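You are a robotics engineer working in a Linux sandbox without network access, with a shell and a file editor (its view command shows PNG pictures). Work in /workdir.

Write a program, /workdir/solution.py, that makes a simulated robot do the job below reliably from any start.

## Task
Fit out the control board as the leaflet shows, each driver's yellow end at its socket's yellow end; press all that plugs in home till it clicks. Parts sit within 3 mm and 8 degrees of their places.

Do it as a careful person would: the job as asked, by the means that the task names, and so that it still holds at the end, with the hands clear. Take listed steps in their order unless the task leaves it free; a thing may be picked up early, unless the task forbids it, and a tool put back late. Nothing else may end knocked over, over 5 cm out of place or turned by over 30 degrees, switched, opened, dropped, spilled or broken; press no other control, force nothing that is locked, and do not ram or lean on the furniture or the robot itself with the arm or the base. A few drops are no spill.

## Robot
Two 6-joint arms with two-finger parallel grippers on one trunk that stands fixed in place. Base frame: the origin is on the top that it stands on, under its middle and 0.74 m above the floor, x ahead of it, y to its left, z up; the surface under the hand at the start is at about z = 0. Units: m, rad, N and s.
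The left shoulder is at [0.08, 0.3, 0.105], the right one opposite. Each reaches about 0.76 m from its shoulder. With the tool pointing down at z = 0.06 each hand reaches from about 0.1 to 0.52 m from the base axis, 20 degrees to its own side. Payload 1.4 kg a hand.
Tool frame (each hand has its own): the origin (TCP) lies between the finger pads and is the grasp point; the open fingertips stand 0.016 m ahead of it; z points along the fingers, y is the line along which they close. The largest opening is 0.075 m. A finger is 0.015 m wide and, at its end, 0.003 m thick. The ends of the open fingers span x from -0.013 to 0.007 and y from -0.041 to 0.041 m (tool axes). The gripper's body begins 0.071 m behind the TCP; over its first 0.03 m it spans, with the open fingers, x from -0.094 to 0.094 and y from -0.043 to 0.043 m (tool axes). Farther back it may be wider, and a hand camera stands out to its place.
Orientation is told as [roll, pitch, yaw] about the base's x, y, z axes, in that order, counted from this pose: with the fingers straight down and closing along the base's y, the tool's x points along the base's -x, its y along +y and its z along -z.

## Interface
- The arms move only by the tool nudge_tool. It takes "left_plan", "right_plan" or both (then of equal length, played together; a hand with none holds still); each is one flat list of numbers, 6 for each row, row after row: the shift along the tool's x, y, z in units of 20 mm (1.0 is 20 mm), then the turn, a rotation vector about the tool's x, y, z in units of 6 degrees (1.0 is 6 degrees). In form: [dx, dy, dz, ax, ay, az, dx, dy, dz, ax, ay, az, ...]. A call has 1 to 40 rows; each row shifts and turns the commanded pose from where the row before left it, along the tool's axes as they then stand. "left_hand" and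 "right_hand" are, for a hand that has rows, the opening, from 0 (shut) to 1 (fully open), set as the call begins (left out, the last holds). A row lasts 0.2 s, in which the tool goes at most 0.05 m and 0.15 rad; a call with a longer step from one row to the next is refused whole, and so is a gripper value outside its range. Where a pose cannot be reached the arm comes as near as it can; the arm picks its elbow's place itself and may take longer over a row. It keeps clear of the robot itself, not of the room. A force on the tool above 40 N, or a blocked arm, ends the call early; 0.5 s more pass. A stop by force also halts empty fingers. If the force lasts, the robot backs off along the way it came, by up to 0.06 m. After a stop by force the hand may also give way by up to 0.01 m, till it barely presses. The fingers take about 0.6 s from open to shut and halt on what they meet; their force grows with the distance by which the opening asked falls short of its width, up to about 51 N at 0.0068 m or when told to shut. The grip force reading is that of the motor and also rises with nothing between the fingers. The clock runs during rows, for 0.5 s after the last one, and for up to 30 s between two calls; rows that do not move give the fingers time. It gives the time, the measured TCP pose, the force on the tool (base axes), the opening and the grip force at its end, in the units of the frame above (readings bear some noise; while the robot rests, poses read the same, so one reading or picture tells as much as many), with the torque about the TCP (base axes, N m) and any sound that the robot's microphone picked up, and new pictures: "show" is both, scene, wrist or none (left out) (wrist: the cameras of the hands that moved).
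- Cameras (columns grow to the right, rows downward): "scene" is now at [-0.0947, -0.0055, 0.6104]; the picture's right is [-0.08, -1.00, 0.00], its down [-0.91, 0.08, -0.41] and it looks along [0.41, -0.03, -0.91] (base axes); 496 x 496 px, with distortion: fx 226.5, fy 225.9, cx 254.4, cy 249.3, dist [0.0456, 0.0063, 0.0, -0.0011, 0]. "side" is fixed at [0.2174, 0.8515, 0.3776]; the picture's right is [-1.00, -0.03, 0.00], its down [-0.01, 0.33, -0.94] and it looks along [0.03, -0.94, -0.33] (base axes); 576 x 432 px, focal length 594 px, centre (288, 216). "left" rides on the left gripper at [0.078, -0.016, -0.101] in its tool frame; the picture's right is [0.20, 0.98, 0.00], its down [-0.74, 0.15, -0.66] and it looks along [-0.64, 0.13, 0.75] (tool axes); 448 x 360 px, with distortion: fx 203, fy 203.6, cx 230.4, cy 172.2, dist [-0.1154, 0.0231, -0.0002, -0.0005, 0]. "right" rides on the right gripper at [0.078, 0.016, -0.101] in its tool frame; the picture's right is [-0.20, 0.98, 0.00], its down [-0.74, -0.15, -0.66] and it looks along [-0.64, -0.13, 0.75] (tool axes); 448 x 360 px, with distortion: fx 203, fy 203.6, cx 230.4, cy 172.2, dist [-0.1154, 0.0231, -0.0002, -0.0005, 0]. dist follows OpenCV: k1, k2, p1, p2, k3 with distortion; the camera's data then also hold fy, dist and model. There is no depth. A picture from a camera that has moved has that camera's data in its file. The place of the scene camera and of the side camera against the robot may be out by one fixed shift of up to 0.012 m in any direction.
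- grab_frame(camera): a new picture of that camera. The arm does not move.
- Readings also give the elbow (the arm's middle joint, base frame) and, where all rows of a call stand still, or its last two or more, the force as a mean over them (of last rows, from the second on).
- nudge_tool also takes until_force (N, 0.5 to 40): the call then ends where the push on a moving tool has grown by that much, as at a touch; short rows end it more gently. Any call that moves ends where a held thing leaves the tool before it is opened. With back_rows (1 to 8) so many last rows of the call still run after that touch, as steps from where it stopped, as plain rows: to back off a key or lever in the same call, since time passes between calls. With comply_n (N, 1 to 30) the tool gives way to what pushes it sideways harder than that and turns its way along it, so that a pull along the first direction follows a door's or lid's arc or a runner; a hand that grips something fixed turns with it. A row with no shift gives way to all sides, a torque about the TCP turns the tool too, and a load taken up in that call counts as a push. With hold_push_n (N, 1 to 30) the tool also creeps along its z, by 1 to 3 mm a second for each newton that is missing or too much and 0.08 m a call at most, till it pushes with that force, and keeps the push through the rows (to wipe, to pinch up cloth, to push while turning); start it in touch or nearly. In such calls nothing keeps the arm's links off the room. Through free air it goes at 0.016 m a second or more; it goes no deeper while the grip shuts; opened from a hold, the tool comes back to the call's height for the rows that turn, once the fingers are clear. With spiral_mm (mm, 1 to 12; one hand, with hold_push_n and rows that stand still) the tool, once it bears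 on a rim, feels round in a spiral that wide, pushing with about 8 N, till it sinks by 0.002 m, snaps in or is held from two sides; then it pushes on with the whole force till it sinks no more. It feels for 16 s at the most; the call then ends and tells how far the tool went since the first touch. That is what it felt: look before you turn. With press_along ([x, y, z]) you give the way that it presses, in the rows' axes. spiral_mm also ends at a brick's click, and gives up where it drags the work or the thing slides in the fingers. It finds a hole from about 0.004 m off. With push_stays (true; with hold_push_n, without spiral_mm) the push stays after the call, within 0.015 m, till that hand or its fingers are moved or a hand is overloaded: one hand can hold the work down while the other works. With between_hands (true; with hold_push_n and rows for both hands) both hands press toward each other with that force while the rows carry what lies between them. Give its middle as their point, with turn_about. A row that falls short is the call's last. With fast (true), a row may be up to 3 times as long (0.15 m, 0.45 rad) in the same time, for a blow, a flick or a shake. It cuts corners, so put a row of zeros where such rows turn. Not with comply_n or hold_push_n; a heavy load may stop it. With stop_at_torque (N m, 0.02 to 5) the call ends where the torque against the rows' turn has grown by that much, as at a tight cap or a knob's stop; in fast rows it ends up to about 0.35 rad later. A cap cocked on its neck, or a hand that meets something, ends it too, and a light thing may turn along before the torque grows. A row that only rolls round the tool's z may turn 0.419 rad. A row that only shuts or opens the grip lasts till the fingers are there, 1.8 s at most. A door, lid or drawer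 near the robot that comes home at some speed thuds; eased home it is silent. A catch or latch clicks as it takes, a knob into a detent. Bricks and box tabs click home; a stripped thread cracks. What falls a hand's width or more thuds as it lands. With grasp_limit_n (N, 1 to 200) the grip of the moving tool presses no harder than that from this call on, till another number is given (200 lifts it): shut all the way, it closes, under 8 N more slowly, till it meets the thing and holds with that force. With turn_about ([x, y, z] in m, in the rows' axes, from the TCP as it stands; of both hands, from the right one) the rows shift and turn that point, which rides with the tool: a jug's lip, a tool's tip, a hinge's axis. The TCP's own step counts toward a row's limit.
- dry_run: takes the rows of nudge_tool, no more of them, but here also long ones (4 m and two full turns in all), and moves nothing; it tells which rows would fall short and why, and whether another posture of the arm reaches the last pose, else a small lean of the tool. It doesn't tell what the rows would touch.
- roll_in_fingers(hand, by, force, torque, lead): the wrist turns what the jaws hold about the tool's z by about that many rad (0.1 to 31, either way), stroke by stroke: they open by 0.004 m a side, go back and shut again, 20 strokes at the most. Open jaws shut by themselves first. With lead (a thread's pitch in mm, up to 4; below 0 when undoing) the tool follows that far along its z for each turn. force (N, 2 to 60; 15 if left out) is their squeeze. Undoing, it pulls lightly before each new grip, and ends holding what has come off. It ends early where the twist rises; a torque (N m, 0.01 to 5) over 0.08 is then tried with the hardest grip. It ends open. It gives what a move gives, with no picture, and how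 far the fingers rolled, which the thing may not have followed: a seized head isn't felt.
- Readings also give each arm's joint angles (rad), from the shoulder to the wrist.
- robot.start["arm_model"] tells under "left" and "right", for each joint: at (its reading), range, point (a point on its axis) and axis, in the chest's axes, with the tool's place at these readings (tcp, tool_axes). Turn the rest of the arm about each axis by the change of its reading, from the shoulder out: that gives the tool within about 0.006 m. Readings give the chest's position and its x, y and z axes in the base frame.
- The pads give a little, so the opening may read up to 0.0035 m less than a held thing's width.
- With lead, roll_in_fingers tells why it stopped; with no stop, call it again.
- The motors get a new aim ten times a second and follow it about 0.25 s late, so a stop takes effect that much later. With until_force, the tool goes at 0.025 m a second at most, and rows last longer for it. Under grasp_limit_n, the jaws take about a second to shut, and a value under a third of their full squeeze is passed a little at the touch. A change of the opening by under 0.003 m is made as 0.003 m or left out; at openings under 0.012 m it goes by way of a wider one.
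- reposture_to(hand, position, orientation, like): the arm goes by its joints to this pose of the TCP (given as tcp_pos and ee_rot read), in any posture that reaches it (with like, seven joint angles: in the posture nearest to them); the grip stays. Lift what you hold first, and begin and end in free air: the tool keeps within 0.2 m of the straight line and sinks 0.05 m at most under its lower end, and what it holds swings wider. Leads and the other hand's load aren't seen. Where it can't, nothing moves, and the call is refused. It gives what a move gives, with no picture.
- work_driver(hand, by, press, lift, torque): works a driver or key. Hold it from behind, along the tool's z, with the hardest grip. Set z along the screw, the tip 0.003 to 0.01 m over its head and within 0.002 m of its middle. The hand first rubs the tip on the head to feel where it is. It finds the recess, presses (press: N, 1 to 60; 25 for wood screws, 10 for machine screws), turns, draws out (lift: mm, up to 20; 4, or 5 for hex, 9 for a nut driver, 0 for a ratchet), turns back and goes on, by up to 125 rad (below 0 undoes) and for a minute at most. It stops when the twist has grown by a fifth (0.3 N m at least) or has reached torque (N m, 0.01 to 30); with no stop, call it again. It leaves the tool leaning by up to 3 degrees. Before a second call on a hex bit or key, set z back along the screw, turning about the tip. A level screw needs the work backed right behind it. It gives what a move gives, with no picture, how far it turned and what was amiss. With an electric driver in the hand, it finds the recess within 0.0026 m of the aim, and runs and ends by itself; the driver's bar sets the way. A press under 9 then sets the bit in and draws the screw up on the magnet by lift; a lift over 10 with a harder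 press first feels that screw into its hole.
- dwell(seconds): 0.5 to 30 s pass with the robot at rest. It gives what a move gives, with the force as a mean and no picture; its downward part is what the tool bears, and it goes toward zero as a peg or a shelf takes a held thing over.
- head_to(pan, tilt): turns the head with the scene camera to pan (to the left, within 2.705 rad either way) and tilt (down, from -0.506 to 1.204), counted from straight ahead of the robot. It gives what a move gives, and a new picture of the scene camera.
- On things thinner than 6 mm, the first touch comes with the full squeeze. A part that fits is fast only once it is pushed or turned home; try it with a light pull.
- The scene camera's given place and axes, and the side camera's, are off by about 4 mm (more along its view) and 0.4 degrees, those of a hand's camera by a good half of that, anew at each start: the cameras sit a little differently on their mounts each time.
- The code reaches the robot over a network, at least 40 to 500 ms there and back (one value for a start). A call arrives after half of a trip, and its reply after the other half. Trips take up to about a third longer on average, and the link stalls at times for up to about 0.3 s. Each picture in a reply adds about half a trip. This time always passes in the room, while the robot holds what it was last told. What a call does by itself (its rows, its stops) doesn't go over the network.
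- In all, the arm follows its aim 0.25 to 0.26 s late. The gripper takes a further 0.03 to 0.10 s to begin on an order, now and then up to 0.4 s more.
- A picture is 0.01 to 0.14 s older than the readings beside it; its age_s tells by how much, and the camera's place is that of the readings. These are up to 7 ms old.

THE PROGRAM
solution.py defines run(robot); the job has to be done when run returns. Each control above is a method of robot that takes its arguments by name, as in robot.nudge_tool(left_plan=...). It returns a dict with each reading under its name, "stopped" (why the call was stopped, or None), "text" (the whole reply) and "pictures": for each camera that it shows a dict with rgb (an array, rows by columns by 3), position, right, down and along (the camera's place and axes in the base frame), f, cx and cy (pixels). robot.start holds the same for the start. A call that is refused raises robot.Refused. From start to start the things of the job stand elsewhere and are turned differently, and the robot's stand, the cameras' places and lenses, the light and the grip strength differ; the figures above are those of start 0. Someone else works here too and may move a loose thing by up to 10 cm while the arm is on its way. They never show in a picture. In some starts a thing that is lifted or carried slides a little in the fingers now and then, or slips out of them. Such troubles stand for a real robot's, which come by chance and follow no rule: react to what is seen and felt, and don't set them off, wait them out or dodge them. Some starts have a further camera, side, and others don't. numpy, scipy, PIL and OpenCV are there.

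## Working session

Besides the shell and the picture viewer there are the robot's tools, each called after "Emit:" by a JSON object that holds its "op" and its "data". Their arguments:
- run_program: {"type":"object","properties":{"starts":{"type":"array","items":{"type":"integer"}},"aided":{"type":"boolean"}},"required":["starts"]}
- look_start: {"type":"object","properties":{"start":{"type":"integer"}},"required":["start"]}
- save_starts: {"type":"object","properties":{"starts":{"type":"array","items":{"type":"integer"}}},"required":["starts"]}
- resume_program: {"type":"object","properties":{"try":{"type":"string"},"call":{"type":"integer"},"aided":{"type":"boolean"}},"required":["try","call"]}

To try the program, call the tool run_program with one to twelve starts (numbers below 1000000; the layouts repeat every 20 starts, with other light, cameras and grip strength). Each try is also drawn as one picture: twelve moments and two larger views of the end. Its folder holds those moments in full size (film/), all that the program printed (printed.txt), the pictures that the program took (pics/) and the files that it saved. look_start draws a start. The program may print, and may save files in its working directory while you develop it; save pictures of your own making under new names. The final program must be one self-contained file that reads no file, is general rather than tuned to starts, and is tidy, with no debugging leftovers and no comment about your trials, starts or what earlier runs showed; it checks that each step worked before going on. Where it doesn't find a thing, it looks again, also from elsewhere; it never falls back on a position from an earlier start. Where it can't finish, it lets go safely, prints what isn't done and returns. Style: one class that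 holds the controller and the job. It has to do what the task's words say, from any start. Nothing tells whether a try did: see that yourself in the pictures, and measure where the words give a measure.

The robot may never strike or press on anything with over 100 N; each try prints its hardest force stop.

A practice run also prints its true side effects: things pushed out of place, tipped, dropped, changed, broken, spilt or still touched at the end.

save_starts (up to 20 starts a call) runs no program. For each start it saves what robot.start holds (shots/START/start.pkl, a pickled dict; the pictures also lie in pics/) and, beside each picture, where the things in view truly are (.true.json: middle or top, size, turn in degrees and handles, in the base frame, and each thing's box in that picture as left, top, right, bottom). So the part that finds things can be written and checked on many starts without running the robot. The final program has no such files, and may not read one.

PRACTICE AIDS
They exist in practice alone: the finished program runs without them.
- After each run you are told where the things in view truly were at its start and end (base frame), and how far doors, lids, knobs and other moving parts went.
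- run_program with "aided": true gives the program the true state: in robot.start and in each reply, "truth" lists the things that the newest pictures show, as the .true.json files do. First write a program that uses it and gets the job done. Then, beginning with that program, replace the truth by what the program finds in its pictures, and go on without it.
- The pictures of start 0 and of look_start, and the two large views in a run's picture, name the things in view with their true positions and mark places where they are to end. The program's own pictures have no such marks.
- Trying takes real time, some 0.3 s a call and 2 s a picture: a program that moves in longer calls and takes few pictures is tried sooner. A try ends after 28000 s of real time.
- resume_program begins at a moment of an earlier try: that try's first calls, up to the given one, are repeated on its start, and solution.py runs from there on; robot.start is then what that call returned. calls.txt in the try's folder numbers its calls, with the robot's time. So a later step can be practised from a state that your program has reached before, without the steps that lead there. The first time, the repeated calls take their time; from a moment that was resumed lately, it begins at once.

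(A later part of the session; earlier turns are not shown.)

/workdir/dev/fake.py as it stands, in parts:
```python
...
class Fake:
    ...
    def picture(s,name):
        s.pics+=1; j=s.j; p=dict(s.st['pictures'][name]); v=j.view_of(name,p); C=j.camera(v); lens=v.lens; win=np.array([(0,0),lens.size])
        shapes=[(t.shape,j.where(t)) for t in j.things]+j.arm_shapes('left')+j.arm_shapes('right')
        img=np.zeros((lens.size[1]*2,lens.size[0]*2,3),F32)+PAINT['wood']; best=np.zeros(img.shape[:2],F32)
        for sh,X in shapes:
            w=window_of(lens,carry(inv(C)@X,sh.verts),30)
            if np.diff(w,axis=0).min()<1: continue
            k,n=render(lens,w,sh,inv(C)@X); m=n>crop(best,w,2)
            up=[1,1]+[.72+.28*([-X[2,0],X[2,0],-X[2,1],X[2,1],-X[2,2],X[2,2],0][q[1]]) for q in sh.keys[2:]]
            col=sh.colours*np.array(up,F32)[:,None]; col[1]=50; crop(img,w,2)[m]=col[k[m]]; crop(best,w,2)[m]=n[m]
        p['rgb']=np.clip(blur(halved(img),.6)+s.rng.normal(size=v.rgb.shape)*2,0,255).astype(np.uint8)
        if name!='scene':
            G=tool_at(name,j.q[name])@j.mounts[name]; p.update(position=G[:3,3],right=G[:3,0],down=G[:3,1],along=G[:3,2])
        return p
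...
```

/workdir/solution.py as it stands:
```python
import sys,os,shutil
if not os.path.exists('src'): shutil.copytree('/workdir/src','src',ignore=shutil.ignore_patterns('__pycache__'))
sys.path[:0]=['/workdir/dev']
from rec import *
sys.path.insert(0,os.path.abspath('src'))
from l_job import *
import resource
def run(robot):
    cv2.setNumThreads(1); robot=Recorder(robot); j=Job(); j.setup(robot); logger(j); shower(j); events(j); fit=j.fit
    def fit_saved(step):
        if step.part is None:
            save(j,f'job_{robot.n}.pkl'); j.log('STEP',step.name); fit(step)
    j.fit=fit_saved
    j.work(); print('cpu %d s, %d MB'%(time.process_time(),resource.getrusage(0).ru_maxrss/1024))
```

```bash
cd /workdir && cat src/i_grasps.py src/j_handle.py
```

```text
from h_parts import *

SLACK, LEAST_OPENING = 0.006, 0.013


def grasps_of(shape):
    """Ways to hold a part: the tool's pose in its frame, the width, the middle and the area of the contact."""
    low, high = shape.corners.min(1), shape.corners.max(1)
    cell, rows = max(MM, shape.radius / 50), []
    for axis in (1, 2) if shape.kind == 'bridge' else (0, 1):
        y = np.eye(3)[axis]
        steps = [np.arange(a + cell / 2, b, cell) if k != axis else [0] for k, (a, b) in enumerate(zip(low.min(0), high.max(0)))]
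        points = np.stack(np.meshgrid(*steps), -1).reshape(-1, 3)
        inside = (((points[:, None] > low) & (points[:, None] < high)) | (y > 0)).all(-1)
        faces = np.array([np.where(inside, reach, -1).max(1) for reach in (high[:, axis], -low[:, axis])])
        body = inside[:, low[:, 2] >= 0].any(1)
        for z in spin(y, np.arange(24) * np.pi / 12) @ np.roll(y, 1):
            for R in (np.c_[np.cross(way, z), way, z] for way in (y, -y)):
                P = points @ R
                (x0, _, z0), x1 = P[body].min(0), P[body, 0].max()
                if shape.kind == 'bridge':
                    z0 = P[body & (abs(points[:, 0]) < 0.02), 2].min()
                across, depth = np.meshgrid(np.linspace(-1, 1, 5) * min((x1 - x0) / 4, 0.02), [3.5, 4.5, 6, 8, 10.5, 14, 19])
                origins = np.c_[across.ravel() + (x0 + x1) / 2, np.zeros(depth.size), z0 + depth.ravel() * MM] - TIP
                x, back = P[:, 0] - origins[:, :1], TIP[2] - (P[:, 2] - origins[:, 2:])
                under = (back > 0) & (x < 0.0068) & (x > -0.0034 - 0.89 * back)
                reach = np.where(under, faces[:, None], -1).max(-1)
                touch = (under & body & (back < 0.023) & (x > -0.014)) & (faces[:, None] > reach[..., None] - 0.0012)
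                area = touch.sum(-1).min(0) * (cell / MM) ** 2
                for k in np.flatnonzero((area > 22) & (reach.sum(0) < 0.06)):
                    offset = y * (reach[0, k] - reach[1, k]) / 2
                    rows.append((pose(R, R @ origins[k] + offset), reach[:, k].sum(), points[touch[:, k].all(0) | touch[0, k]].mean(0) + offset, area[k]))
    G, width, contact, area = map(np.array, zip(*rows))
    firm = 25 / area + 10 * abs(contact[:, 0]) * (shape.kind == 'bridge')
    return Record(G=G, width=width, give=0.0045 + 0 * width, contact=contact, firm=firm, cost=firm)


def some(grasps, which, extra=0):
    """A choice of grasps, with more cost."""
    return Record(**{key: values[which] + (extra if key == 'cost' else 0) for key, values in vars(grasps).items()})


def cheapest(grasps):
    return grasps.cost.min(initial=np.inf)


def backed(M, distance):
    return M @ pose(p=-distance * Z_AXIS)


def wide_of(width):
    return np.maximum(width + SLACK, LEAST_OPENING)


def pinch_cost(room, enough):
    """The cost of passing something with little room."""
    return np.maximum(1 - room / enough, 0) ** 2


class Job(Job):
    # ------------------------------------------------------------ choosing how to hold a part

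    def grasps(self, shape):
        if shape.grasps is None:
            shape.grasps = grasps_of(shape)
        return shape.grasps

    def rough_grasps(self, part, count=3000):
        """Ways to pinch a lying part across its middle, whichever faces or edges the fingers meet."""
        X, middle = self.where(part), self.middle(part)
        R = spin(Z_AXIS, self.rng.uniform(-np.pi, np.pi, count)) @ spin(Y_AXIS, self.rng.uniform(-1, 1, count)) @ DOWN
        points = carry(X, part.shape.verts) - middle
        across, depth = R[:, :, 1] @ points.T, self.rng.uniform(0.2, 0.9, count) * points[:, 2].min()
        tips = middle + R[:, :, 1] * (across.max(1) + across.min(1))[:, None] / 2 + depth[:, None] * Z_AXIS
        width = np.ptp(across, axis=1)
        cost = 30 * width + 50 * depth
        rough = Record(G=inv(X) @ pose(R, tips - R @ TIP), width=width, give=width, contact=0 * tips, firm=cost + 3, cost=cost)
        return some(rough, width < 0.06)

    def beam(self, grasps, count):
        """Cheap grasps of many sorts."""
        return some(grasps, np.argsort(grasps.cost + 0.6 * self.rng.random(len(grasps.cost)))[:count])

    def workable(self, hand, grasps, X, lift, lean, walls):
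        """The grasps that a hand can reach and leave at a part's pose and carry off by a lift; with their cost there."""
        M = X @ grasps.G
        q, reach = self.joints(hand, np.array([M, backed(M, 0.035), shifted(M, lift)]))
        tilt, reach = np.arccos(np.clip(-M[:, 2, 2], -1, 1)), reach.min(0)
        keep = (reach > 0.06) & (tilt < lean)
        grasps, q, M = some(grasps, keep, (tilt ** 2 + pinch_cost(reach, 0.25))[keep]), q[0, keep], M[keep]
        grasps.q = q
        if not keep.any():
            return grasps
        opening = wide_of(grasps.width)[:, None, None]
        room = self.room(hand, q, walls, opening, False, 0.006)
        aside = self.room(hand, self.joints(hand, shifted(M, 0.004 * Z_AXIS))[0], walls, opening, False, 0.006)
        keep = room > -0.0015
        return some(grasps, keep, (0.7 * pinch_cost(aside, 0.004) + 0.5 * pinch_cost(room, 0.0008))[keep])

    def lift_of(self, part):
        """The move that takes a part off the table or out of a socket."""
        return 0.025 * self.where(part)[:3, 2] if part.holder == 'board' else 0.04 * Z_AXIS

    def picks(self, hand, part, grasps=None):
        return self.workable(hand, grasps or self.grasps(part.shape), self.where(part), self.lift_of(part), 1.0, self.walls(None, [part]))

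    def fittings(self, hand, part, step, grasps):
        """The grasps with which a hand can plug a part in, each with the seat, in the board's frame, that it leads to."""
        found, walls = [], self.walls(None, [part])
        for twin in step.shape.twins:
            X = self.board.X @ step.seat @ twin
            fits = self.workable(hand, grasps, X, (step.shape.plug + 0.02) * unit(X[:3, 2] + Z_AXIS), 0.75, walls)
            aim = strain(hand, fits.q, X[:3, 3], -18 * X[:3, 2])
            fits.cost += 0.6 * fits.cost + 60 * norm(fits.contact[:, :2]) + 1.5 * norm(aim) + 3 * (joint_room(fits.q + aim) < 0.03)
            fits.cost += 0.5 * (step.shape.kind == 'stick') * (fits.G[:, 2, 0] > 0)  # The hand would shade it from its camera.
            fits.seat = np.broadcast_to(step.seat @ twin, fits.G.shape)
            found.append(vars(fits))
        return Record(**{key: np.concatenate([fits[key] for fits in found]) for key in found[0]})

    def pass_costs(self, giver, given, taken):
        """For each pair of grasps: the cost of passing the part from the one to the other."""
        rel = inv(given.G)[:, None] @ taken.G
        cost, balls = np.full(rel.shape[:2], np.inf), self.close_balls[OTHER[giver]]
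        planes, corners = walls_of(hand_shape(giver, 0, SLACK), np.eye(4))
        pairs = np.argwhere(rel[..., 2, 2] < 0.35)
        for a, b in (chunk.T for chunk in np.array_split(pairs, len(pairs) // 200 + 1) if len(chunk)):
            points = carry(rel[a, b], balls.points + balls.sides * (taken.width[b, None, None] + SLACK / 2))
            body = clearance((planes[12:], corners[12:]), points[:, balls.radii > 0], 0.004, 0.01)
            points[..., 1] = abs(points[..., 1]) - given.width[a, None] / 2
            room = np.minimum(body, clearance((planes[6:12], corners[6:12]), points, balls.radii, 0.006))
            cost[a, b] = np.where(room > 0.0005, 1 + 2.5 * pinch_cost(room, 0.005), np.inf)
        return cost

    def best_plan(self, part, step):
        """The cheapest chain of (hand, grasp) that takes a part from where it is to its seat, and its cost."""
        every, plans = self.grasps(part.shape), []
        ends = {hand: self.beam(self.fittings(hand, part, step, every), 120) for hand in HANDS}
        starts = {part.holder: self.as_held(part)} if part.holder else {hand: self.picks(hand, part) for hand in HANDS}
        for passes in range(3):
            for hand, first in starts.items():
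                if 1.5 * passes + cheapest(first) >= min([np.inf] + [plan.cost for plan in plans]):
                    continue
                hands = [(hand, OTHER[hand])[k % 2] for k in range(passes + 1)]
                layers = [self.beam(first, 120), self.beam(every, 200)][:passes] + [ends[hands[-1]]] if passes else [
                    self.fittings(hand, part, step, first)]
                if not len(layers[-1].cost):
                    continue
                total, back = layers[0].cost, []
                for giver, given, taken in zip(hands, layers, layers[1:]):
                    sums = total[:, None] + self.pass_costs(giver, given, taken) + taken.cost
                    total, back = sums.min(0), [sums.argmin(0)] + back
                chosen = [total.argmin()]
                for links in back:
                    chosen.insert(0, links[chosen[0]])
                plans.append(Record(cost=total.min(), hands=hands, grasps=[some(*pair) for pair in zip(layers, chosen)]))
        return min(plans, key=lambda plan: plan.cost, default=Record(cost=np.inf))

    def as_held(self, part):
        return Record(G=inv(part.X)[None], width=part.grasp.width[None], contact=part.grasp.contact[None],
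                      cost=np.array([part.grasp.firm]))
from i_grasps import *

IN_FINGERS = scatter([0.0012, 0.0004, 0.0012], [0.025, 0.07, 0.025])
SLIPS = {None: scatter([0.004, 0.004, 0.0003], [0.03, 0.03, 0.15]), 'board': scatter([0.0015, 0.0015, 0.004], [0.1, 0.1, 0.06]),
         **dict.fromkeys(HANDS, scatter([0.003, 0.0003, 0.003], [0.02, 0.2, 0.02]))}
SOFTS = [(1.2, 4), (0.5, 3), (0, 4)]
PLAIN = ('stick', 'relay')


def support(fit, miss, cov):
    """The log likelihood of a fit, if the belief that it misses has this covariance."""
    pull, firm = fit.pull + fit.info @ miss, np.eye(6) + cov @ fit.info
    return (pull @ np.linalg.solve(firm, cov @ pull) - np.linalg.slogdet(firm)[1]) / 2


class Job(Job):
    # ------------------------------------------------------------ taking and passing a part

    def fit_part(self, part, view, belief, wide):
        """The best fit of a part within the belief, or within the wide one if that is clearly better."""
        shape, others = part.shape, self.others(view, part)
        grounds = [*BEDS, PAINT['pcb']] if shape.kind == 'bridge' else grounds_round(view, belief.pivot, 1.5 * shape.radius)
        X, _, area = merit(view, shape, belief.X, others, grounds, 12)
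        if area < 80:
            return None
        if shape.kind in PLAIN:
            fits = [trace(view, shape, others, prior, self.rng) for prior in (belief, wide, wide)]
        else:
            fits = [align(view, shape, belief.X, others, belief, SOFTS[1:])]
            fits += [align(view, shape, start, others, wide, SOFTS) for start in (belief.X, X)]
        for fit in filter(None, fits):
            colour, fit.near = merit(view, shape, fit.X, others, grounds)[1] / area, fit is fits[0]
            if shape.kind in PLAIN:
                fit.value = fit.score + (0.05 + 8 / fit.length) * fit.near
                fit.there = fit.score + 2 * colour > 2.8 or part.holder in HANDS
            else:
                fit.value = colour + fit.edges / area + 0.12 * fit.near
                fit.there = max(colour + 0.5 * fit.edges / area, fit.edges / area + 0.3 * (part.holder in HANDS)) > 0.2
            fit.words = 'area', int(area), 'colour', colour, 'values', np.array([f.value for f in fits if f and hasattr(f, 'value')])
        return max(filter(None, fits), key=lambda fit: fit.value, default=None)

    def sight_part(self, part, view):
        """Measures a part in a picture; tells whether it is there, or None if the picture cannot show it."""
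        belief, size = self.belief(part, view), part.shape.radius / MM
        own, slip = belief.J[:, part.cells], SLIPS[part.holder]
        wide = Record(X=belief.X, pivot=belief.pivot, cov=belief.cov + own @ slip @ own.T)
        fit = self.fit_part(part, view, belief, wide)
        if fit is None:
            return None
        # A part's outline tells little of its distance and of how it leans toward the camera.
        doubt = scatter([1e-4, 1e-4, norm(belief.pivot) / size], np.array([0.8, 0.8, 0.15]) / size, facing(belief.pivot))
        fit.pull, fit.info = (np.linalg.solve(np.eye(6) + fit.info @ doubt, term) for term in (fit.pull, fit.info))
        miss = gap(fit.X, belief.X, belief.pivot)
        odds = support(fit, miss, wide.cov) - support(fit, miss, belief.cov)
        self.log('part', part.name, part.holder, view.name, 'near' if fit.near else 'wide', fit.there, *fit.words, 'miss', miss * 1e3, 'odds', odds)
        if fit.there:
            self.loosen(part, slip * (not fit.near and odds > (-1 if part.shape.kind in PLAIN else 4)))
            self.fuse(part, view, fit, belief.pivot)
        return bool(fit.there)

    def look(self, hand, part):
        """Measures the boards and a part in a picture from a hand; tells what was seen of the control board and the part."""
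        view = self.snap(hand)
        board = self.sight_board(view)
        for tray in self.trays.values():
            self.sight_large(tray, view)
        seen = Record(board=board, part=self.sight_part(part, view))
        self.shown(view, part)
        return seen

    def go(self, hand, M):
        q, reach = self.joints(hand, M)
        if reach < 0:
            raise Setback(f'the {hand} hand cannot reach there')
        self.travel(hand, q)

    def fingers(self, hand, opening):
        self.nudge(hand, STILL, opening)

    def take(self, hand, part, grasp):
        """Brings open fingers round a part, looking at it on the way, and shuts them."""
        depth = min(TIP[2] - carry(inv(grasp.G), part.shape.verts)[:, 2].min(), 0.025)
        self.fingers(hand, wide_of(grasp.width))
        self.go(hand, backed(self.where(part) @ grasp.G, depth + 0.03))
        for back in (depth + 0.004, depth + 0.004, 0):
            if self.look(hand, part).part is False and part.holder not in HANDS:
                self.forget(part)
                raise Setback(f'the {part.name} is not where it was')
            miss = self.settle(hand, backed(self.where(part) @ grasp.G, back))
        if miss > 0.003:
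            raise Setback(f'the {hand} hand is held off the {part.name}')
        self.fingers(hand, 0)
        self.log('shut', hand, self.opening[hand] * 1e3, grasp.width * 1e3, self.reply[hand + '_gripper_force'])
        if not -grasp.give < self.opening[hand] - grasp.width < 0.002 or self.opening[hand] < 0.0004:
            self.fingers(hand, wide_of(grasp.width))
            self.back_off(hand)
            if part.holder not in HANDS:
                self.forget(part)
            raise Setback(f'the {hand} hand has missed the {part.name}')
        self.attach(hand, part, grasp)

    def attach(self, hand, part, grasp):
        """Takes in that the fingers have shut on a part and have centred it."""
        off = gap(inv(self.tool(hand)) @ self.where(part), inv(grasp.G), np.zeros(3))
        self.place(part, twist(off * [1, 0, 1, 0, 1, 0], np.zeros(3)) @ inv(grasp.G), IN_FINGERS, hand)
        part.grasp = grasp

    def pick(self, hand, part, grasp):
        self.rest(OTHER[hand])
        lift = self.lift_of(part)
        self.take(hand, part, grasp)
        self.settle(hand, shifted(self.tool(hand), lift), tries=1)
        self.look(hand, part)

    def meeting(self, part, grasp, count=20000):
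        """A posture for the hand that holds a part, in which the other can take it."""
        giver, taker = part.holder, OTHER[part.holder]
        turns = facing(self.rng.normal(size=(count, 3))) @ spin(Z_AXIS, self.rng.uniform(-np.pi, np.pi, count))
        M = pose(turns, self.rng.uniform((0.2, -0.12, 0.12), (0.38, 0.12, 0.27), (count, 3)))
        N = M @ part.X @ grasp.G
        keep = (joints_for(giver, M)[1] > 0.1) & (joints_for(taker, N)[1] > 0.1)
        (a, reach_a), (b, reach_b) = (self.joints(hand, np.array([T[keep], backed(T[keep], 0.055)])) for hand, T in ((giver, M), (taker, N)))
        cost = 3 * pinch_cost(np.minimum(reach_a, reach_b).min(0), 0.35) + 0.2 * norm((a[0] - self.q[giver]) * JOINT_WEIGHTS) + 3 * M[keep, 2, 3]
        walls = self.walls(None)
        for k in np.argsort(cost)[:60]:
            if min(self.room(giver, a[:, k], walls).min(), self.room(taker, b[:, k], walls).min()) < 0.025:
                continue
            arms = [self.arm_shapes(hand, Record(q={hand: q[0, k]}, opening=self.opening))[:-1] for hand, q in ((giver, a), (taker, b))]
            if all(self.room(hand, q[:, k], joined([walls_of(*link) for link in arm])).min() > 0.025
                   for hand, q, arm in zip((taker, giver), (b, a), arms)):
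                return a[0, k]
        raise Setback('the hands find no place to meet')

    def pass_on(self, part, grasp):
        giver, taker, width = part.holder, OTHER[part.holder], part.grasp.width
        self.rest(taker)
        self.travel(giver, self.meeting(part, grasp))
        self.look(giver, part)
        self.take(taker, part, grasp)
        self.fingers(giver, wide_of(width))
        self.settle(giver, backed(self.tool(giver), 0.045), tries=1)
        for hand in (taker, giver):
            self.look(hand, part)
        self.rest(giver)

    def set_down(self, part, count=4000):
        """Lays a held part on a free spot of the table or of a parts board."""
        hand, shape = part.holder, part.shape
        R = facing(0.4 * self.rng.normal(size=(count, 3)) - Z_AXIS) @ spin(Z_AXIS, self.rng.uniform(-np.pi, np.pi, count))
        X = pose(R @ part.X[:3, :3])
        spots = np.c_[self.rng.uniform((0.17, -0.4), (0.45, 0.4), (count, 2)), self.rng.choice([0, 0.009], count)]
        points = carry(X, shape.verts)
        X = shifted(X, spots - np.c_[points.mean(1)[:, :2], points[..., 2].min(1) - 0.002])
        M = X @ inv(part.X)
        q, reach = self.joints(hand, np.array([M, backed(M, 0.035), shifted(M, 0.04 * Z_AXIS)]))
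        cost = pinch_cost(reach.min(0), 0.3) + 3 * norm(spots - (0.3, 0, 0)) - 3 * (X[:, 2, :3] @ shape.ups.T).max(1)
        walls, floors = self.walls(None), self.floors()
        for k in [k for k in np.argsort(cost) if reach[:, k].min() > 0.06][:600]:
            patch = np.c_[carry(X[k], shape.skin)[:, :2], np.full(len(shape.skin), spots[k, 2])]
            around = (patch + 0.012 * np.array([X_AXIS, -X_AXIS, Y_AXIS, -Y_AXIS])[:, None]).reshape(-1, 3)
            if (clearance(walls, around + 0.002 * Z_AXIS) > 0 > clearance(floors, patch[:, None] - 0.002 * Z_AXIS).max()
                    and self.room(hand, q[:, k], walls, wide_of(part.grasp.width), False).min() > 0.001):
                self.rest(OTHER[hand])
                self.travel(hand, q[2, k])
                self.settle(hand, M[k], 0.001)
                self.let_go(part, None)
                self.forget(part)
                return
        raise Setback(f'there is no free spot for the {part.name}')

    def shift(self, part):
        """Moves a part that cannot be gripped properly where it lies to a free spot."""
        rough = self.rough_grasps(part)
        for hand, grasps in sorted(((hand, self.picks(hand, part, rough)) for hand in HANDS), key=lambda pair: cheapest(pair[1])):
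            if len(grasps.cost):
                self.pick(hand, part, some(grasps, grasps.cost.argmin()))
                return self.set_down(part)
        self.forget(part)
        raise Setback(f'no hand can take the {part.name}')

    def let_go(self, part, holder):
        """Opens the fingers round a part that the table or the control board bears, and draws them back."""
        hand = part.holder
        self.release(part, holder)
        self.fingers(hand, wide_of(part.grasp.width))
        self.settle(hand, backed(self.tool(hand), 0.035), tries=1)

    def release(self, part, holder):
        self.place(part, (inv(self.board.X) if holder else np.eye(4)) @ self.where(part), scatter(0.001, 0.04), holder)

    def shown(self, view, part):
        pass
```

```bash
cd /workdir && cat src/k_plug.py src/l_job.py; cat dev/tfake.py; cat dev/rec.py
```

```text
from j_handle import *

SEARCH_GRID = np.stack(np.meshgrid(*[np.arange(-16, 17) * 0.00025] * 2), -1)
PLAY = dict(driver=1.1, fuse=1.1, relay=1, radio=0.7, stick=0.7, bridge=0.8)
IN_MOUTH, HOME = 0.003, 0.002


class Job(Job):
    # ------------------------------------------------------------ pressing

    def press(self, hand, point, way, travel, forces):
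        """Moves the tool along a way and presses there ever harder, till it clicks or gives way. The push stays."""
        clicks, touch = self.clicks, self.joints(hand, shifted(self.tool(hand), way * travel))[0]
        path = self.leg(hand, self.q[hand], touch, 0.004)
        for force in forces:
            aim = touch + strain(hand, touch, point, way * force)
            if joint_room(aim) < 0.01:
                break
            self.aims[hand] = aim
            stopped = self.follow(hand, np.r_[path, self.leg(hand, path[-1], aim, 0.008, 0.04)[1:], [aim] * 2])
            gone, path = gap(self.tool(hand), self.links(hand, touch)[-1], point), aim[None]
            self.log('press', hand, force, np.array(self.reply.get(hand + '_mean force', 0)), gone * 1e3, self.reply.get('heard', ''))
            if stopped:
                del self.aims[hand]
                raise Setback(f'the {hand} hand was stopped: {stopped}')
            if self.clicks > clicks or norm(gone[:3]) > 0.012:
                break

    def fingertips(self, hand, points, way, depth, walls, extra=0):
        """The best pose, in the board's frame, for shut fingers to press on one of these points; it must be free at a depth."""
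        R = facing(way + 0.25 * self.rng.normal(size=points.shape)) @ spin(Z_AXIS, self.rng.uniform(-np.pi, np.pi, len(points)))
        tips = TIP + np.clip((way @ R)[:, :1] * 0.03, -0.004, 0.004) * X_AXIS
        M = pose(R, points - (R @ tips[..., None])[..., 0])
        q, reach = self.joints(hand, np.array([shifted(M, depth * way), shifted(M, -0.03 * way)]))
        aim = strain(hand, q[0], points, 28 * way)
        cost = 2 * norm(aim) + pinch_cost(reach.min(0), 0.25) + extra
        order = [k for k in np.argsort(cost) if reach[:, k].min() > 0.05 and joint_room(q[0, k] + aim[k]) > 0.03]
        other = joined([walls_of(*shape) for shape in self.arm_shapes(OTHER[hand])])
        for first in range(0, len(order), 60):
            some = np.array(order[first:first + 60])
            room = np.minimum(self.room(hand, q[0, some], walls, 0), self.room(hand, q[:, some], other, 0).min(0) - 0.022)
            if room.max() > 0.002:
                k = some[np.argmin(np.where(room > 0.002, cost[some] + pinch_cost(room, 0.008), np.inf))]
                return Record(cost=cost[k], hand=hand, M=inv(self.board.X) @ M[k], point=carry(inv(M[k]), points[k]))
        return Record(cost=np.inf)

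    def poise(self, tips, part, way):
        """Brings shut fingers near to where they are to press, looking on the way."""
        self.fingers(tips.hand, 0)
        self.go(tips.hand, shifted(self.board.X @ tips.M, -0.025 * way))
        self.look(tips.hand, part)
        self.settle(tips.hand, shifted(self.board.X @ tips.M, -0.008 * way), 0.001)
        self.look(tips.hand, part)

    def press_with_tips(self, tips, way, forces):
        self.settle(tips.hand, shifted(self.board.X @ tips.M, -0.002 * way), 0.001)
        self.press(tips.hand, carry(self.tool(tips.hand), tips.point), way, 0.003, forces)

    def hold_board(self, hand, part, seat, count=6000):
        """Holds the control board down, as near as may be to the line of a level push, if the hand can reach it."""
        spots = np.c_[self.rng.uniform((-0.02, -0.068), (0.108, 0.068), (count, 2)), np.full(count, 0.04)]
        tips = self.fingertips(hand, carry(self.board.X, spots), -Z_AXIS, -0.005, self.walls(None), 20 * abs(spots[:, 0] - seat[0, 3]))
        self.log('hold', hand, tips.cost, tips.M[:3, 3] if np.isfinite(tips.cost) else '')
        if np.isfinite(tips.cost):
            self.poise(tips, part, -Z_AXIS)
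            self.press_with_tips(tips, -Z_AXIS, [10, 28])

    # ------------------------------------------------------------ plugging a part in

    def tool_for(self, part, seat, lift, aside=(0, 0)):
        """The tool's pose that puts its part over the seat."""
        return self.board.X @ seat @ pose(p=[*aside, lift]) @ inv(part.X)

    def on_seat(self, part, seat):
        """A part's pose in the frame of its seat."""
        return inv(self.board.X @ seat) @ self.where(part)

    def rise(self, part, seat):
        """How far a part's highest side still stands off its seat."""
        return carry(self.on_seat(part, seat), part.shape.verts * [1, 1, 0])[:, 2].max()

    def sunk(self, part, seat):
        """Whether a part's plug is in the socket."""
        off = gap(self.on_seat(part, seat), np.eye(4), np.zeros(3))
        return self.rise(part, seat) < part.shape.plug - IN_MOUTH and norm(off[:3] * [1, 1, 0.3]) < 0.005 and norm(off[3:]) < 0.3

    def watch(self, part):
        """Brings the free hand's camera to see a held part from another side; tells whether it could."""
        hand, spot = OTHER[part.holder], self.where(part)[:3, 3]
        own = unit(carry(self.tool(part.holder), self.mounts[part.holder][:3, 3]) - spot)
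        try:
            self.viewpoint(hand, spot, 0.11, 0.3, lambda side, far: 3 * (side @ own) ** 2 + 3 * (side[:, 2] - 0.45) ** 2 + 10 * far,
                           part, -0.72, 12000)
        except Setback:
            return False
        return True

    def bear(self, part, seat):
        """Takes in that a part stands on the rim of its socket."""
        X, axis = seat @ pose(p=part.shape.plug * Z_AXIS), np.r_[seat[:3, 2], 0, 0, 0]
        self.loosen(part, IN_FINGERS / 2)
        self.fuse(part, self.board, Record(X=X, info=np.outer(axis, axis) / 0.0006 ** 2, pull=np.zeros(6)), X[:3, 3])

    def likeliest(self, part, seat, misses):
        """Where to aim beside the seat, when the part did not go in with the tool at these poses in the seat's frame."""
        cov = seat[:3, :2].T @ self.belief(part, self.board, pivot=seat[:3, 3]).cov[:3, :3] @ seat[:3, :2]
        cov += (0.0004 + 0.00015 * len(misses)) ** 2 * np.eye(2)
        chance = np.exp(-(SEARCH_GRID @ np.linalg.inv(cov) * SEARCH_GRID).sum(-1) / 2)
        for M in misses:
            chance *= 1 - 0.9 * np.exp(-(norm(SEARCH_GRID - (M @ part.X)[:2, 3]) / MM / PLAY[part.shape.kind]) ** 4)
        return SEARCH_GRID.reshape(-1, 2)[blur(chance, 2).argmax()]

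    def push(self, part, travel, forces):
        hand, X = part.holder, self.where(part)
        self.press(hand, X[:3, 3], -X[:3, 2], travel, forces)
        self.ease(hand)

    def hover(self, part, seat, lift, aside=(0, 0), within=0.001):
        """Holds a part over its seat, provided that the hand, as it now holds the part, has room to plug it in."""
        hand = part.holder
        q, reach = self.joints(hand, self.tool_for(part, seat, 0, aside))
        if reach < 0 or self.room(hand, q, self.walls(None, [part]), load=False) < -0.0025:
            raise Setback(f'the {part.name} sits askew in the fingers')
        self.settle(hand, self.tool_for(part, seat, part.shape.plug + lift, aside), within, 6)

    def enter(self, part, seat, aside):
        """Sets a held part lightly on its socket, and again if it lands wide of the aim."""
        for _ in range(4):
            self.hover(part, seat, 0.0015, aside, 0.0005)
            self.push(part, 0.004, [5])
            self.log('PECK', aside * 1e3, gap(self.on_seat(part, seat), np.eye(4), np.zeros(3)) * 1e3)
            wide = norm(self.on_seat(part, seat)[:2, 3] - aside)
            if wide < 0.8 * MM * PLAY[part.shape.kind] or self.sunk(part, seat):
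                break
        if wide > 0.005:
            raise Setback(f'the {part.name} is held off its socket')

    def plug_in(self, part, seat):
        """Brings a held part to its socket, feels for the way in, presses and lets go; tells whether it clicked."""
        hand, helper, shape = part.holder, OTHER[part.holder], part.shape
        eyes, misses, clicks = [hand], [], self.clicks
        self.rest(helper)
        self.go(hand, shifted(self.tool_for(part, seat, shape.plug + 0.004), 0.035 * Z_AXIS))
        self.look(hand, part)
        if shape.kind == 'stick' and self.watch(part):
            self.look(helper, part)
        self.hover(part, seat, 0.004)
        sure = self.look(hand, part).board and shape.kind != 'bridge'
        for attempt in range(10):
            if shape.kind == 'stick':
                if attempt == 0:
                    self.hold_board(helper, part, seat)
            elif attempt == bool(sure) and self.watch(part):
                self.look(helper, part)
                eyes.append(helper)
            self.enter(part, seat, self.likeliest(part, seat, misses))
            misses.append(inv(self.board.X @ seat) @ self.tool(hand))
            for stroke in range(3):
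                if self.clicks > clicks or stroke and not self.sunk(part, seat):
                    break
                self.push(part, 0, [10, 14, 18, 22 + 2 * (attempt > 1)] if shape.kind != 'bridge' else [8, 14])
            for eye in eyes * (self.clicks == clicks):
                self.look(eye, part)
            self.log('SEAT', attempt, self.clicks > clicks, gap(self.on_seat(part, seat), np.eye(4), np.zeros(3)) * 1e3, self.rise(part, seat) * 1e3)
            if self.clicks > clicks or self.sunk(part, seat):
                break
            self.bear(part, seat)
        else:
            raise Setback(f'the {part.name} does not go in')
        self.let_go(part, 'board')
        self.back_off(helper)
        return self.clicks > clicks

    def press_home(self, part, seat):
        """Presses on the top of a part that stands in its socket; tells the hand that did, and whether it clicked."""
        for hand in HANDS:
            self.rest(hand)
        way, clicks, top = -(self.board.X @ seat)[:3, 2], self.clicks, carry(self.where(part), part.shape.top)
        walls, depth = self.walls(None, [part]), max(self.rise(part, seat), 0) + 0.001
        tips = min((self.fingertips(hand, np.tile(top, (1500, 1)), way, depth, walls) for hand in HANDS), key=lambda tips: tips.cost)
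        if not np.isfinite(tips.cost):
            raise Setback(f'no hand can press on the {part.name}')
        hand = tips.hand
        self.poise(tips, part, way)
        if part.shape.kind == 'stick':
            self.hold_board(OTHER[hand], part, seat)
        self.press_with_tips(tips, way, [12, 18, 22, 26, 30, 34])
        self.ease(hand)
        self.settle(hand, shifted(self.tool(hand), -0.025 * way), tries=1)
        self.back_off(OTHER[hand])
        return hand, self.clicks > clicks
from k_plug import *

TOO_AWKWARD = 12


class Job(Job):
    # ------------------------------------------------------------ the job

    def socket_of(self, part, step):
        """The seat of a step in which a part stands, if it does."""
        return next((seat for seat in step.seat @ np.array(step.shape.twins) if self.sunk(part, seat)), None)

    def confirm(self, step, part, seat, hand, clicked):
        """Looks at a part that has been put in. It is done if it has clicked, or sits low after being pressed twice."""
        seen = self.look(hand, part).part
        self.log('END', step.name, clicked, seen, gap(self.on_seat(part, seat), np.eye(4), np.zeros(3)) * 1e3)
        low = seen is not False and self.sunk(part, seat) and self.rise(part, seat) < HOME
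        if clicked or low and (step.presses > 1 or step.shape.kind == 'bridge'):
            self.place(part, seat, scatter(0.0003, 0.01), 'board')
            step.part = part
        elif seen is False:
            self.forget(part)

    def ease_of(self, part):
        return min(cheapest(self.picks(hand, part)) for hand in HANDS)

    def advance(self, step):
        """Takes the next action that a step needs."""
        held = [part for part in self.parts if part.holder in HANDS]
        if held and held[0].shape is not step.shape:
            return self.set_down(held[0])
        fitted = [other.part for other in self.steps]
        parts = held or [part for part in self.parts if part.shape is step.shape and part.X is not None and part not in fitted]
        if not parts:
            return self.find_parts(step.shape)
        part = min(parts, key=lambda part: part.holder is None and self.socket_of(part, step) is None and self.ease_of(part))
        seat = None if held else self.socket_of(part, step)
        if seat is not None and step.presses < 2:
            step.presses += 1
            return self.confirm(step, part, seat, *self.press_home(part, seat))
        plan = self.best_plan(part, step)
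        if plan.cost > TOO_AWKWARD:
            return self.set_down(part) if held else self.shift(part)
        self.log('PLAN', step.name, plan.cost, plan.hands, np.array([g.cost for g in plan.grasps]))
        if not held:
            step.presses = 0
            self.pick(plan.hands[0], part, plan.grasps[0])
        elif len(plan.hands) > 1:
            self.pass_on(part, plan.grasps[1])
        else:
            seat = plan.grasps[0].seat
            self.confirm(step, part, seat, plan.hands[0], self.plug_in(part, seat))

    def attempt(self, action, *arguments):
        """Runs an action; after a setback the hands are drawn back. Tells whether it worked."""
        try:
            action(*arguments)
            return True
        except Setback as trouble:
            print(trouble)
            self.log('SETBACK', trouble)
        self.fence_in(0)
        for hand in sorted(HANDS, key=lambda hand: self.held(hand) is None):
            with suppress(Setback):
                self.back_off(hand)
        return False

    def fit(self, step):
        setbacks = 0
        for _ in range(24):
            if step.part is None and setbacks < 8:
                setbacks += not self.attempt(self.advance, step)

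    def clear_away(self, hand):
        """Lays down what a hand still holds and takes the hand out of the way."""
        if self.held(hand):
            self.set_down(self.held(hand))
        self.rest(hand)

    def work(self):
        if self.first_look():
            for step in self.steps[:-1] + self.steps:
                self.fit(step)
            for hand in HANDS:
                any(self.attempt(self.clear_away, hand) for _ in range(3))
        undone = [step.name for step in self.steps if step.part is None]
        print('Not done: ' + ', '.join(undone) if undone else 'All parts are fitted.')
import sys,os; sys.path[:0]=['/workdir/dev','/workdir']
from fake import *
import solution
os.makedirs('/tmp/fk',exist_ok=True); os.chdir('/tmp/fk')
for n in sys.argv[1:]:
    r=Fake(int(n)); r.start['truth']=truth(int(n)); solution.run(r); print(n,'sim',r.t,r.calls,r.pics)
import os; os.environ["OPENBLAS_NUM_THREADS"]="1"
import sys,pickle,time; sys.path[:0]=['/workdir/src','/workdir/dev']
import numpy as np
np.set_printoptions(precision=2,suppress=True,linewidth=200)
class Recorder:
    def __init__(s,robot):
        s.robot=robot; s.start=robot.start; s.Refused=robot.Refused; s.f=open('log.pkl','wb'); s.n=0; os.path.exists('src') or os.system('mkdir -p src; cp /workdir/src/*.py src/'); s.put('start',{},robot.start)
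    def put(s,*a): pickle.dump(a,s.f); s.f.flush()
    def __getattr__(s,name):
        def call(**kw):
            r=getattr(s.robot,name)(**kw); s.n+=1; s.put(name,kw,r); return r
        return call
def load(run):
    out=[]
    with open(f'/workdir/runs/{run}/log.pkl','rb') as f:
        while True:
            try: out.append(pickle.load(f))
            except Exception: return out
def logger(j,name='notes.txt'):
    f=open(name,'w')
    def log(*w): print('%.0f'%j.reply.get('time_s',0),getattr(j.robot,'n',0),*[np.round(x,2) if isinstance(x,(float,np.ndarray,np.floating)) else x for x in w],file=f,flush=True)
    j.log=log
def save(j,path):
    d={k:v for k,v in vars(j).items() if k not in('robot','log','lenses','shown')+EVENTS}; d['reply']={k:v for k,v in j.reply.items() if k!='pictures'}
    S=[(t.shape,t.shape.stencils,t.shape.grasps) for t in j.things]
    for sh,*_ in S: sh.stencils=sh.grasps=None
    pickle.dump(d,open(path,'wb'))
    for sh,st,gr in S: sh.stencils,sh.grasps=st,gr
def restore(cls,path,robot=None):
    j=cls(); vars(j).update(pickle.load(open(path,'rb'))); j.robot=robot; j.lenses={}; return j
class Replay:
    """Feeds recorded replies back, from call number first on."""
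    class Refused(Exception): pass
    class End(BaseException): pass
    def __init__(s,run,first=0): s.L=load(run); s.start=s.L[0][2]; s.n=first
    def __getattr__(s,name):
        def call(**kw):
            s.n+=1
            if s.n>=len(s.L) or s.L[s.n][0]!=name or set(s.L[s.n][1])!=set(kw): raise Replay.End(s.n)
            return s.L[s.n][2]
        return call
def shower(j):
    """Saves a zoomed overlay for each look."""
    import cv2; from mont import overlay,zoom; from d_vision import window_of,carry,inv,crop
    os.makedirs('look',exist_ok=True)
    def shown(view,part):
        if part.X is None: return
        m=carry(inv(j.camera(view)),j.middle(part)); w=window_of(view.lens,m[None],45 if part.shape.radius<.05 else 180)
        if np.diff(w,axis=0).min()<10: return
        f=3 if part.shape.radius<.05 else 1
        im=np.hstack([zoom(np.clip(crop(view.rgb,w),0,255).astype(np.uint8),f),overlay(j,view,[part,j.board],f,w)])
        cv2.imwrite('look/%04d_%s.jpg'%(j.robot.n,view.name),im[...,::-1],[1,92])
    j.shown=shown
def events(j,path='events.pkl'):
    """Records estimator events for passive replays."""
    f=open(path,'wb')
    def wrap(name):
        inner=getattr(j,name)
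        def call(*a):
            b=[('part',j.parts.index(x)) if any(x is p for p in j.parts) else x for x in a]
            pickle.dump((j.robot.n+(name=='look'),name,b),f); f.flush(); return inner(*a)
        setattr(j,name,call)
    for name in EVENTS:
        if hasattr(j,name): wrap(name)
EVENTS=('look','attach','bear','release')
def stream(path):
    out=[]
    with open(path,'rb') as f:
        while True:
            try: out.append(pickle.load(f))
            except Exception: return out
def passive(cls,run,first,last=10**9,each=None,log=None):
    L=load(run); j=restore(cls,f'/workdir/runs/{run}/job_{first}.pkl'); E=stream(f'/workdir/runs/{run}/events.pkl'); from a_geometry import Record
    j.robot=Record(n=first); j.log=log or (lambda *a:None); j.snap=lambda h:j.view_of(h,j.reply['pictures'][h]); j.sight_board=lambda v:j.sight_large(j.board,v)
    if each: each(j)
    for n in range(first+1,min(last+1,len(L))):
        j.robot.n=n
        if L[n][0]=='nudge_tool': j.note(L[n][2])
        for m,name,a in E:
            if m==n: getattr(j,name)(*[j.parts[x[1]] if isinstance(x,tuple) and x[0]=='part' else x for x in a])
    return j
```

```bash
cd /workdir && sed -i 's/\[-X\[2,0\],X\[2,0\],-X\[2,1\],X\[2,1\],-X\[2,2\],X\[2,2\],0\]\[q\[1\]\]/[-X[2,0],X[2,0],-X[2,1],X[2,1],-X[2,2],X[2,2],0][min(q[1],6)]/' dev/fake.py && rm -rf /tmp/fk; timeout 400 python3 dev/tfake.py 0 2>&1 | tail -20; grep -E 'STEP|PLAN|SETBACK|END|idea|bridge' /tmp/fk/notes.txt | head -80
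```

```text
Traceback (most recent call last):
  File "/workdir/dev/tfake.py", line 6, in <module>
    r=Fake(int(n)); r.start['truth']=truth(int(n)); solution.run(r); print(n,'sim',r.t,r.calls,r.pics)
                                                    ~~~~~~~~~~~~^^^
  File "/workdir/solution.py", line 14, in run
    j.work(); print('cpu %d s, %d MB'%(time.process_time(),resource.getrusage(0).ru_maxrss/1024))
    ~~~~~~^^
  File "/workdir/src/l_job.py", line 83, in work
    self.fit(step)
    ~~~~~~~~^^^^^^
  File "/workdir/solution.py", line 12, in fit_saved
    save(j,f'job_{robot.n}.pkl'); j.log('STEP',step.name); fit(step)
    ~~~~^^^^^^^^^^^^^^^^^^^^^^^^
  File "/workdir/dev/rec.py", line 27, in save
    pickle.dump(d,open(path,'wb'))
    ~~~~~~~~~~~^^^^^^^^^^^^^^^^^^^
AttributeError: Can't get local object 'run.<locals>.fit_saved'
```

```bash
cd /workdir && sed -i "s/if k not in('robot','log','lenses','shown')+EVENTS/if k not in('robot','log','lenses','shown','fit')+EVENTS/" dev/rec.py && rm -rf /tmp/fk; timeout 400 python3 dev/tfake.py 0 2>&1 | tail -20; grep -E 'STEP|PLAN|SETBACK|END|idea|bridge' /tmp/fk/notes.txt | head -80
```

```text
there is no free spot for the radio
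there is no free spot for the radio
there is no free spot for the radio
there is no free spot for the radio
there is no free spot for the radio
there is no free spot for the radio
there is no free spot for the radio
there is no free spot for the radio
there is no free spot for the radio
there is no free spot for the radio
there is no free spot for the radio
there is no free spot for the radio
there is no free spot for the radio
there is no free spot for the radio
there is no free spot for the radio
there is no free spot for the radio
there is no free spot for the radio
Not done: X driver, Y driver, Z1 driver, Z2 driver, extruder driver, 10 A fuse, 15 A fuse, 30 A fuse, relay, radio card, memory stick, fan bridge
cpu 335 s, 244 MB
0 sim 2079.1000000000286 1617 283
0 0 STEP X driver
41 25 bridge [42973, 42977, 13751, 41885, 42345] [ 0.38 -0.28  0.01] [-0. -0.  1.]
48 29 idea [414. 248.  25.] 2 relay orange 6367 1422 [-1. -0.  0.]
57 34 idea [ 288. -292.   15.] 2 fuse blue 1771 591 [-1.    0.    0.06]
68 38 idea [ 222. -238.   15.] 2 fuse green 1851 497 [1.   0.   0.05]
78 42 idea [ 225. -190.   15.] 2 fuse scarlet 1693 517 [-1.    0.    0.06]
91 47 idea [342. 218.  15.] 2 driver blue 2613 725 [-1.   -0.   -0.05]
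100 51 idea [345. 341.  15.] 2 driver red 2959 757 [-1.   -0.   -0.05]
110 55 idea [186. 176.  15.] 2 driver blue 2635 1255 [-1.    0.   -0.05]
121 59 idea [234. 299.  25.] 2 driver blue 2873 1350 [-1.   -0.   -0.05]
130 63 idea [201. 326.  25.] 2 driver blue 2729 1381 [-1.   -0.   -0.05]
137 67 idea [351. 188.  40.] 2 radio purple 2056 1504 [ 0. -0.  1.]
152 74 idea [ 228. -379.   25.] 2 stick ivory 2986 984 [ 0.  1. -0.]
152 74 PLAN X driver 2.21 ['left', 'right'] [0.28 0.81]
166 85 PLAN X driver 2.17 ['left', 'right'] [0.23 0.81]
189 100 PLAN X driver 0.81 ['right'] [0.81]
210 116 SETBACK the driver is held off its socket
211 117 PLAN X driver 0.81 ['right'] [0.81]
230 133 SETBACK the driver is held off its socket
231 134 PLAN X driver 0.81 ['right'] [0.81]
250 150 SETBACK the driver is held off its socket
251 151 PLAN X driver 0.81 ['right'] [0.81]
269 167 SETBACK the driver is held off its socket
271 168 PLAN X driver 0.81 ['right'] [0.81]
289 184 SETBACK the driver is held off its socket
290 185 PLAN X driver 0.81 ['right'] [0.81]
309 201 SETBACK the driver is held off its socket
310 202 PLAN X driver 0.81 ['right'] [0.81]
329 218 SETBACK the driver is held off its socket
330 219 PLAN X driver 0.81 ['right'] [0.81]
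349 235 SETBACK the driver is held off its socket
350 236 STEP Y driver
350 236 PLAN Y driver 0.8 ['right'] [0.8]
368 252 SETBACK the driver is held off its socket
369 253 PLAN Y driver 0.8 ['right'] [0.8]
388 269 SETBACK the driver is held off its socket
389 270 PLAN Y driver 0.8 ['right'] [0.8]
408 286 SETBACK the driver is held off its socket
409 287 PLAN Y driver 0.8 ['right'] [0.8]
427 303 SETBACK the driver is held off its socket
429 304 PLAN Y driver 0.8 ['right'] [0.8]
447 320 SETBACK the driver is held off its socket
448 321 PLAN Y driver 0.8 ['right'] [0.8]
467 337 SETBACK the driver is held off its socket
468 338 PLAN Y driver 0.8 ['right'] [0.8]
487 354 SETBACK the driver is held off its socket
488 355 PLAN Y driver 0.8 ['right'] [0.8]
506 371 SETBACK the driver is held off its socket
507 372 STEP Z1 driver
507 372 PLAN Z1 driver 0.8 ['right'] [0.8]
526 388 SETBACK the driver is held off its socket
527 389 PLAN Z1 driver 0.8 ['right'] [0.8]
546 405 SETBACK the driver is held off its socket
547 406 PLAN Z1 driver 0.8 ['right'] [0.8]
565 422 SETBACK the driver is held off its socket
567 423 PLAN Z1 driver 0.8 ['right'] [0.8]
585 439 SETBACK the driver is held off its socket
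586 440 PLAN Z1 driver 0.8 ['right'] [0.8]
605 456 SETBACK the driver is held off its socket
606 457 PLAN Z1 driver 0.8 ['right'] [0.8]
625 473 SETBACK the driver is held off its socket
626 474 PLAN Z1 driver 0.8 ['right'] [0.8]
645 490 SETBACK the driver is held off its socket
646 491 PLAN Z1 driver 0.8 ['right'] [0.8]
664 507 SETBACK the driver is held off its socket
665 508 STEP Z2 driver
665 508 PLAN Z2 driver 0.8 ['right'] [0.8]
684 524 SETBACK the driver is held off its socket
685 525 PLAN Z2 driver 0.8 ['right'] [0.8]
704 541 SETBACK the driver is held off its socket
705 542 PLAN Z2 driver 0.8 ['right'] [0.8]
723 558 SETBACK the driver is held off its socket
725 559 PLAN Z2 driver 0.8 ['right'] [0.8]
743 575 SETBACK the driver is held off its socket
744 576 PLAN Z2 driver 0.8 ['right'] [0.8]
763 592 SETBACK the driver is held off its socket
764 593 PLAN Z2 driver 0.8 ['right'] [0.8]
783 609 SETBACK the driver is held off its socket
784 610 PLAN Z2 driver 0.8 ['right'] [0.8]
802 626 SETBACK the driver is held off its socket
```

```bash
cd /workdir && grep -n -B12 -m1 'no free spot' /tmp/fk/notes.txt | cut -c1-200; grep -c 'no free spot' /tmp/fk/notes.txt; grep SETBACK /tmp/fk/notes.txt | cut -d' ' -f4- | sort | uniq -c; ls /tmp/fk/*.pkl
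```

```text
1802-2033 1585 settle right 1 [ 0.03 -0.02 -0.07 -0.15  0.11 -0.1 ]
1803-2034 1586 large control board right doubt 1.57 agree 6 6 cost 0.18 miss [ 0.02 -0.01  0.01  0.14  0.06  0.02] chi 0.0
1804-2034 1586 large parts board right doubt 0.57 agree 5 5 cost 0.3 miss [-0.04  0.   -0.   -0.27 -0.24  0.08] chi 0.16
1805-2034 1586 part radio left right wide False area 317 colour -0.06 values [-1.52 -1.89 -0.92] miss [  8.53  -0.9    7.82 384.4  -56.24 -92.78] odds 19.12
1806-2034 1586 settle right 0 [-0.01  0.01 -0.01 -0.04  0.01  0.05]
1807-2035 1587 large control board right doubt 0.27 agree 6 6 cost 0.17 miss [-0.    0.02  0.    0.07 -0.06 -0.  ] chi 0.02
1808-2035 1587 large parts board right doubt 0.36 agree 5 5 cost 0.29 miss [-0.06  0.01 -0.02 -0.3  -0.36  0.19] chi 0.44
1809-2035 1587 part radio left right wide False area 317 colour -0.08 values [-1.56 -1.97 -1.01] miss [  8.49  -0.55   8.11 357.12 -48.73 -87.64] odds 18.11
1810-2036 1588 settle right 1 [ 0.02 -0.02 -0.04 -0.08  0.07 -0.07]
1811-2037 1589 shut right 25.14 1.6 40
1812-2039 1591 SETBACK the right hand has missed the radio
1813-2039 1591 STEP memory stick
1814:2039 1591 SETBACK there is no free spot for the radio
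105
     40 the driver is held off its socket
     24 the fuse is held off its socket
      2 the radio sits askew in the fingers
      8 the relay is held off its socket
      8 the right hand has missed the radio
    105 there is no free spot for the radio
/tmp/fk/events.pkl
/tmp/fk/job_0.pkl
/tmp/fk/job_1141.pkl
/tmp/fk/job_1307.pkl
/tmp/fk/job_1472.pkl
/tmp/fk/job_1591.pkl
/tmp/fk/job_1617.pkl
/tmp/fk/job_236.pkl
/tmp/fk/job_372.pkl
/tmp/fk/job_508.pkl
/tmp/fk/job_644.pkl
/tmp/fk/job_810.pkl
/tmp/fk/job_975.pkl
/tmp/fk/log.pkl
```

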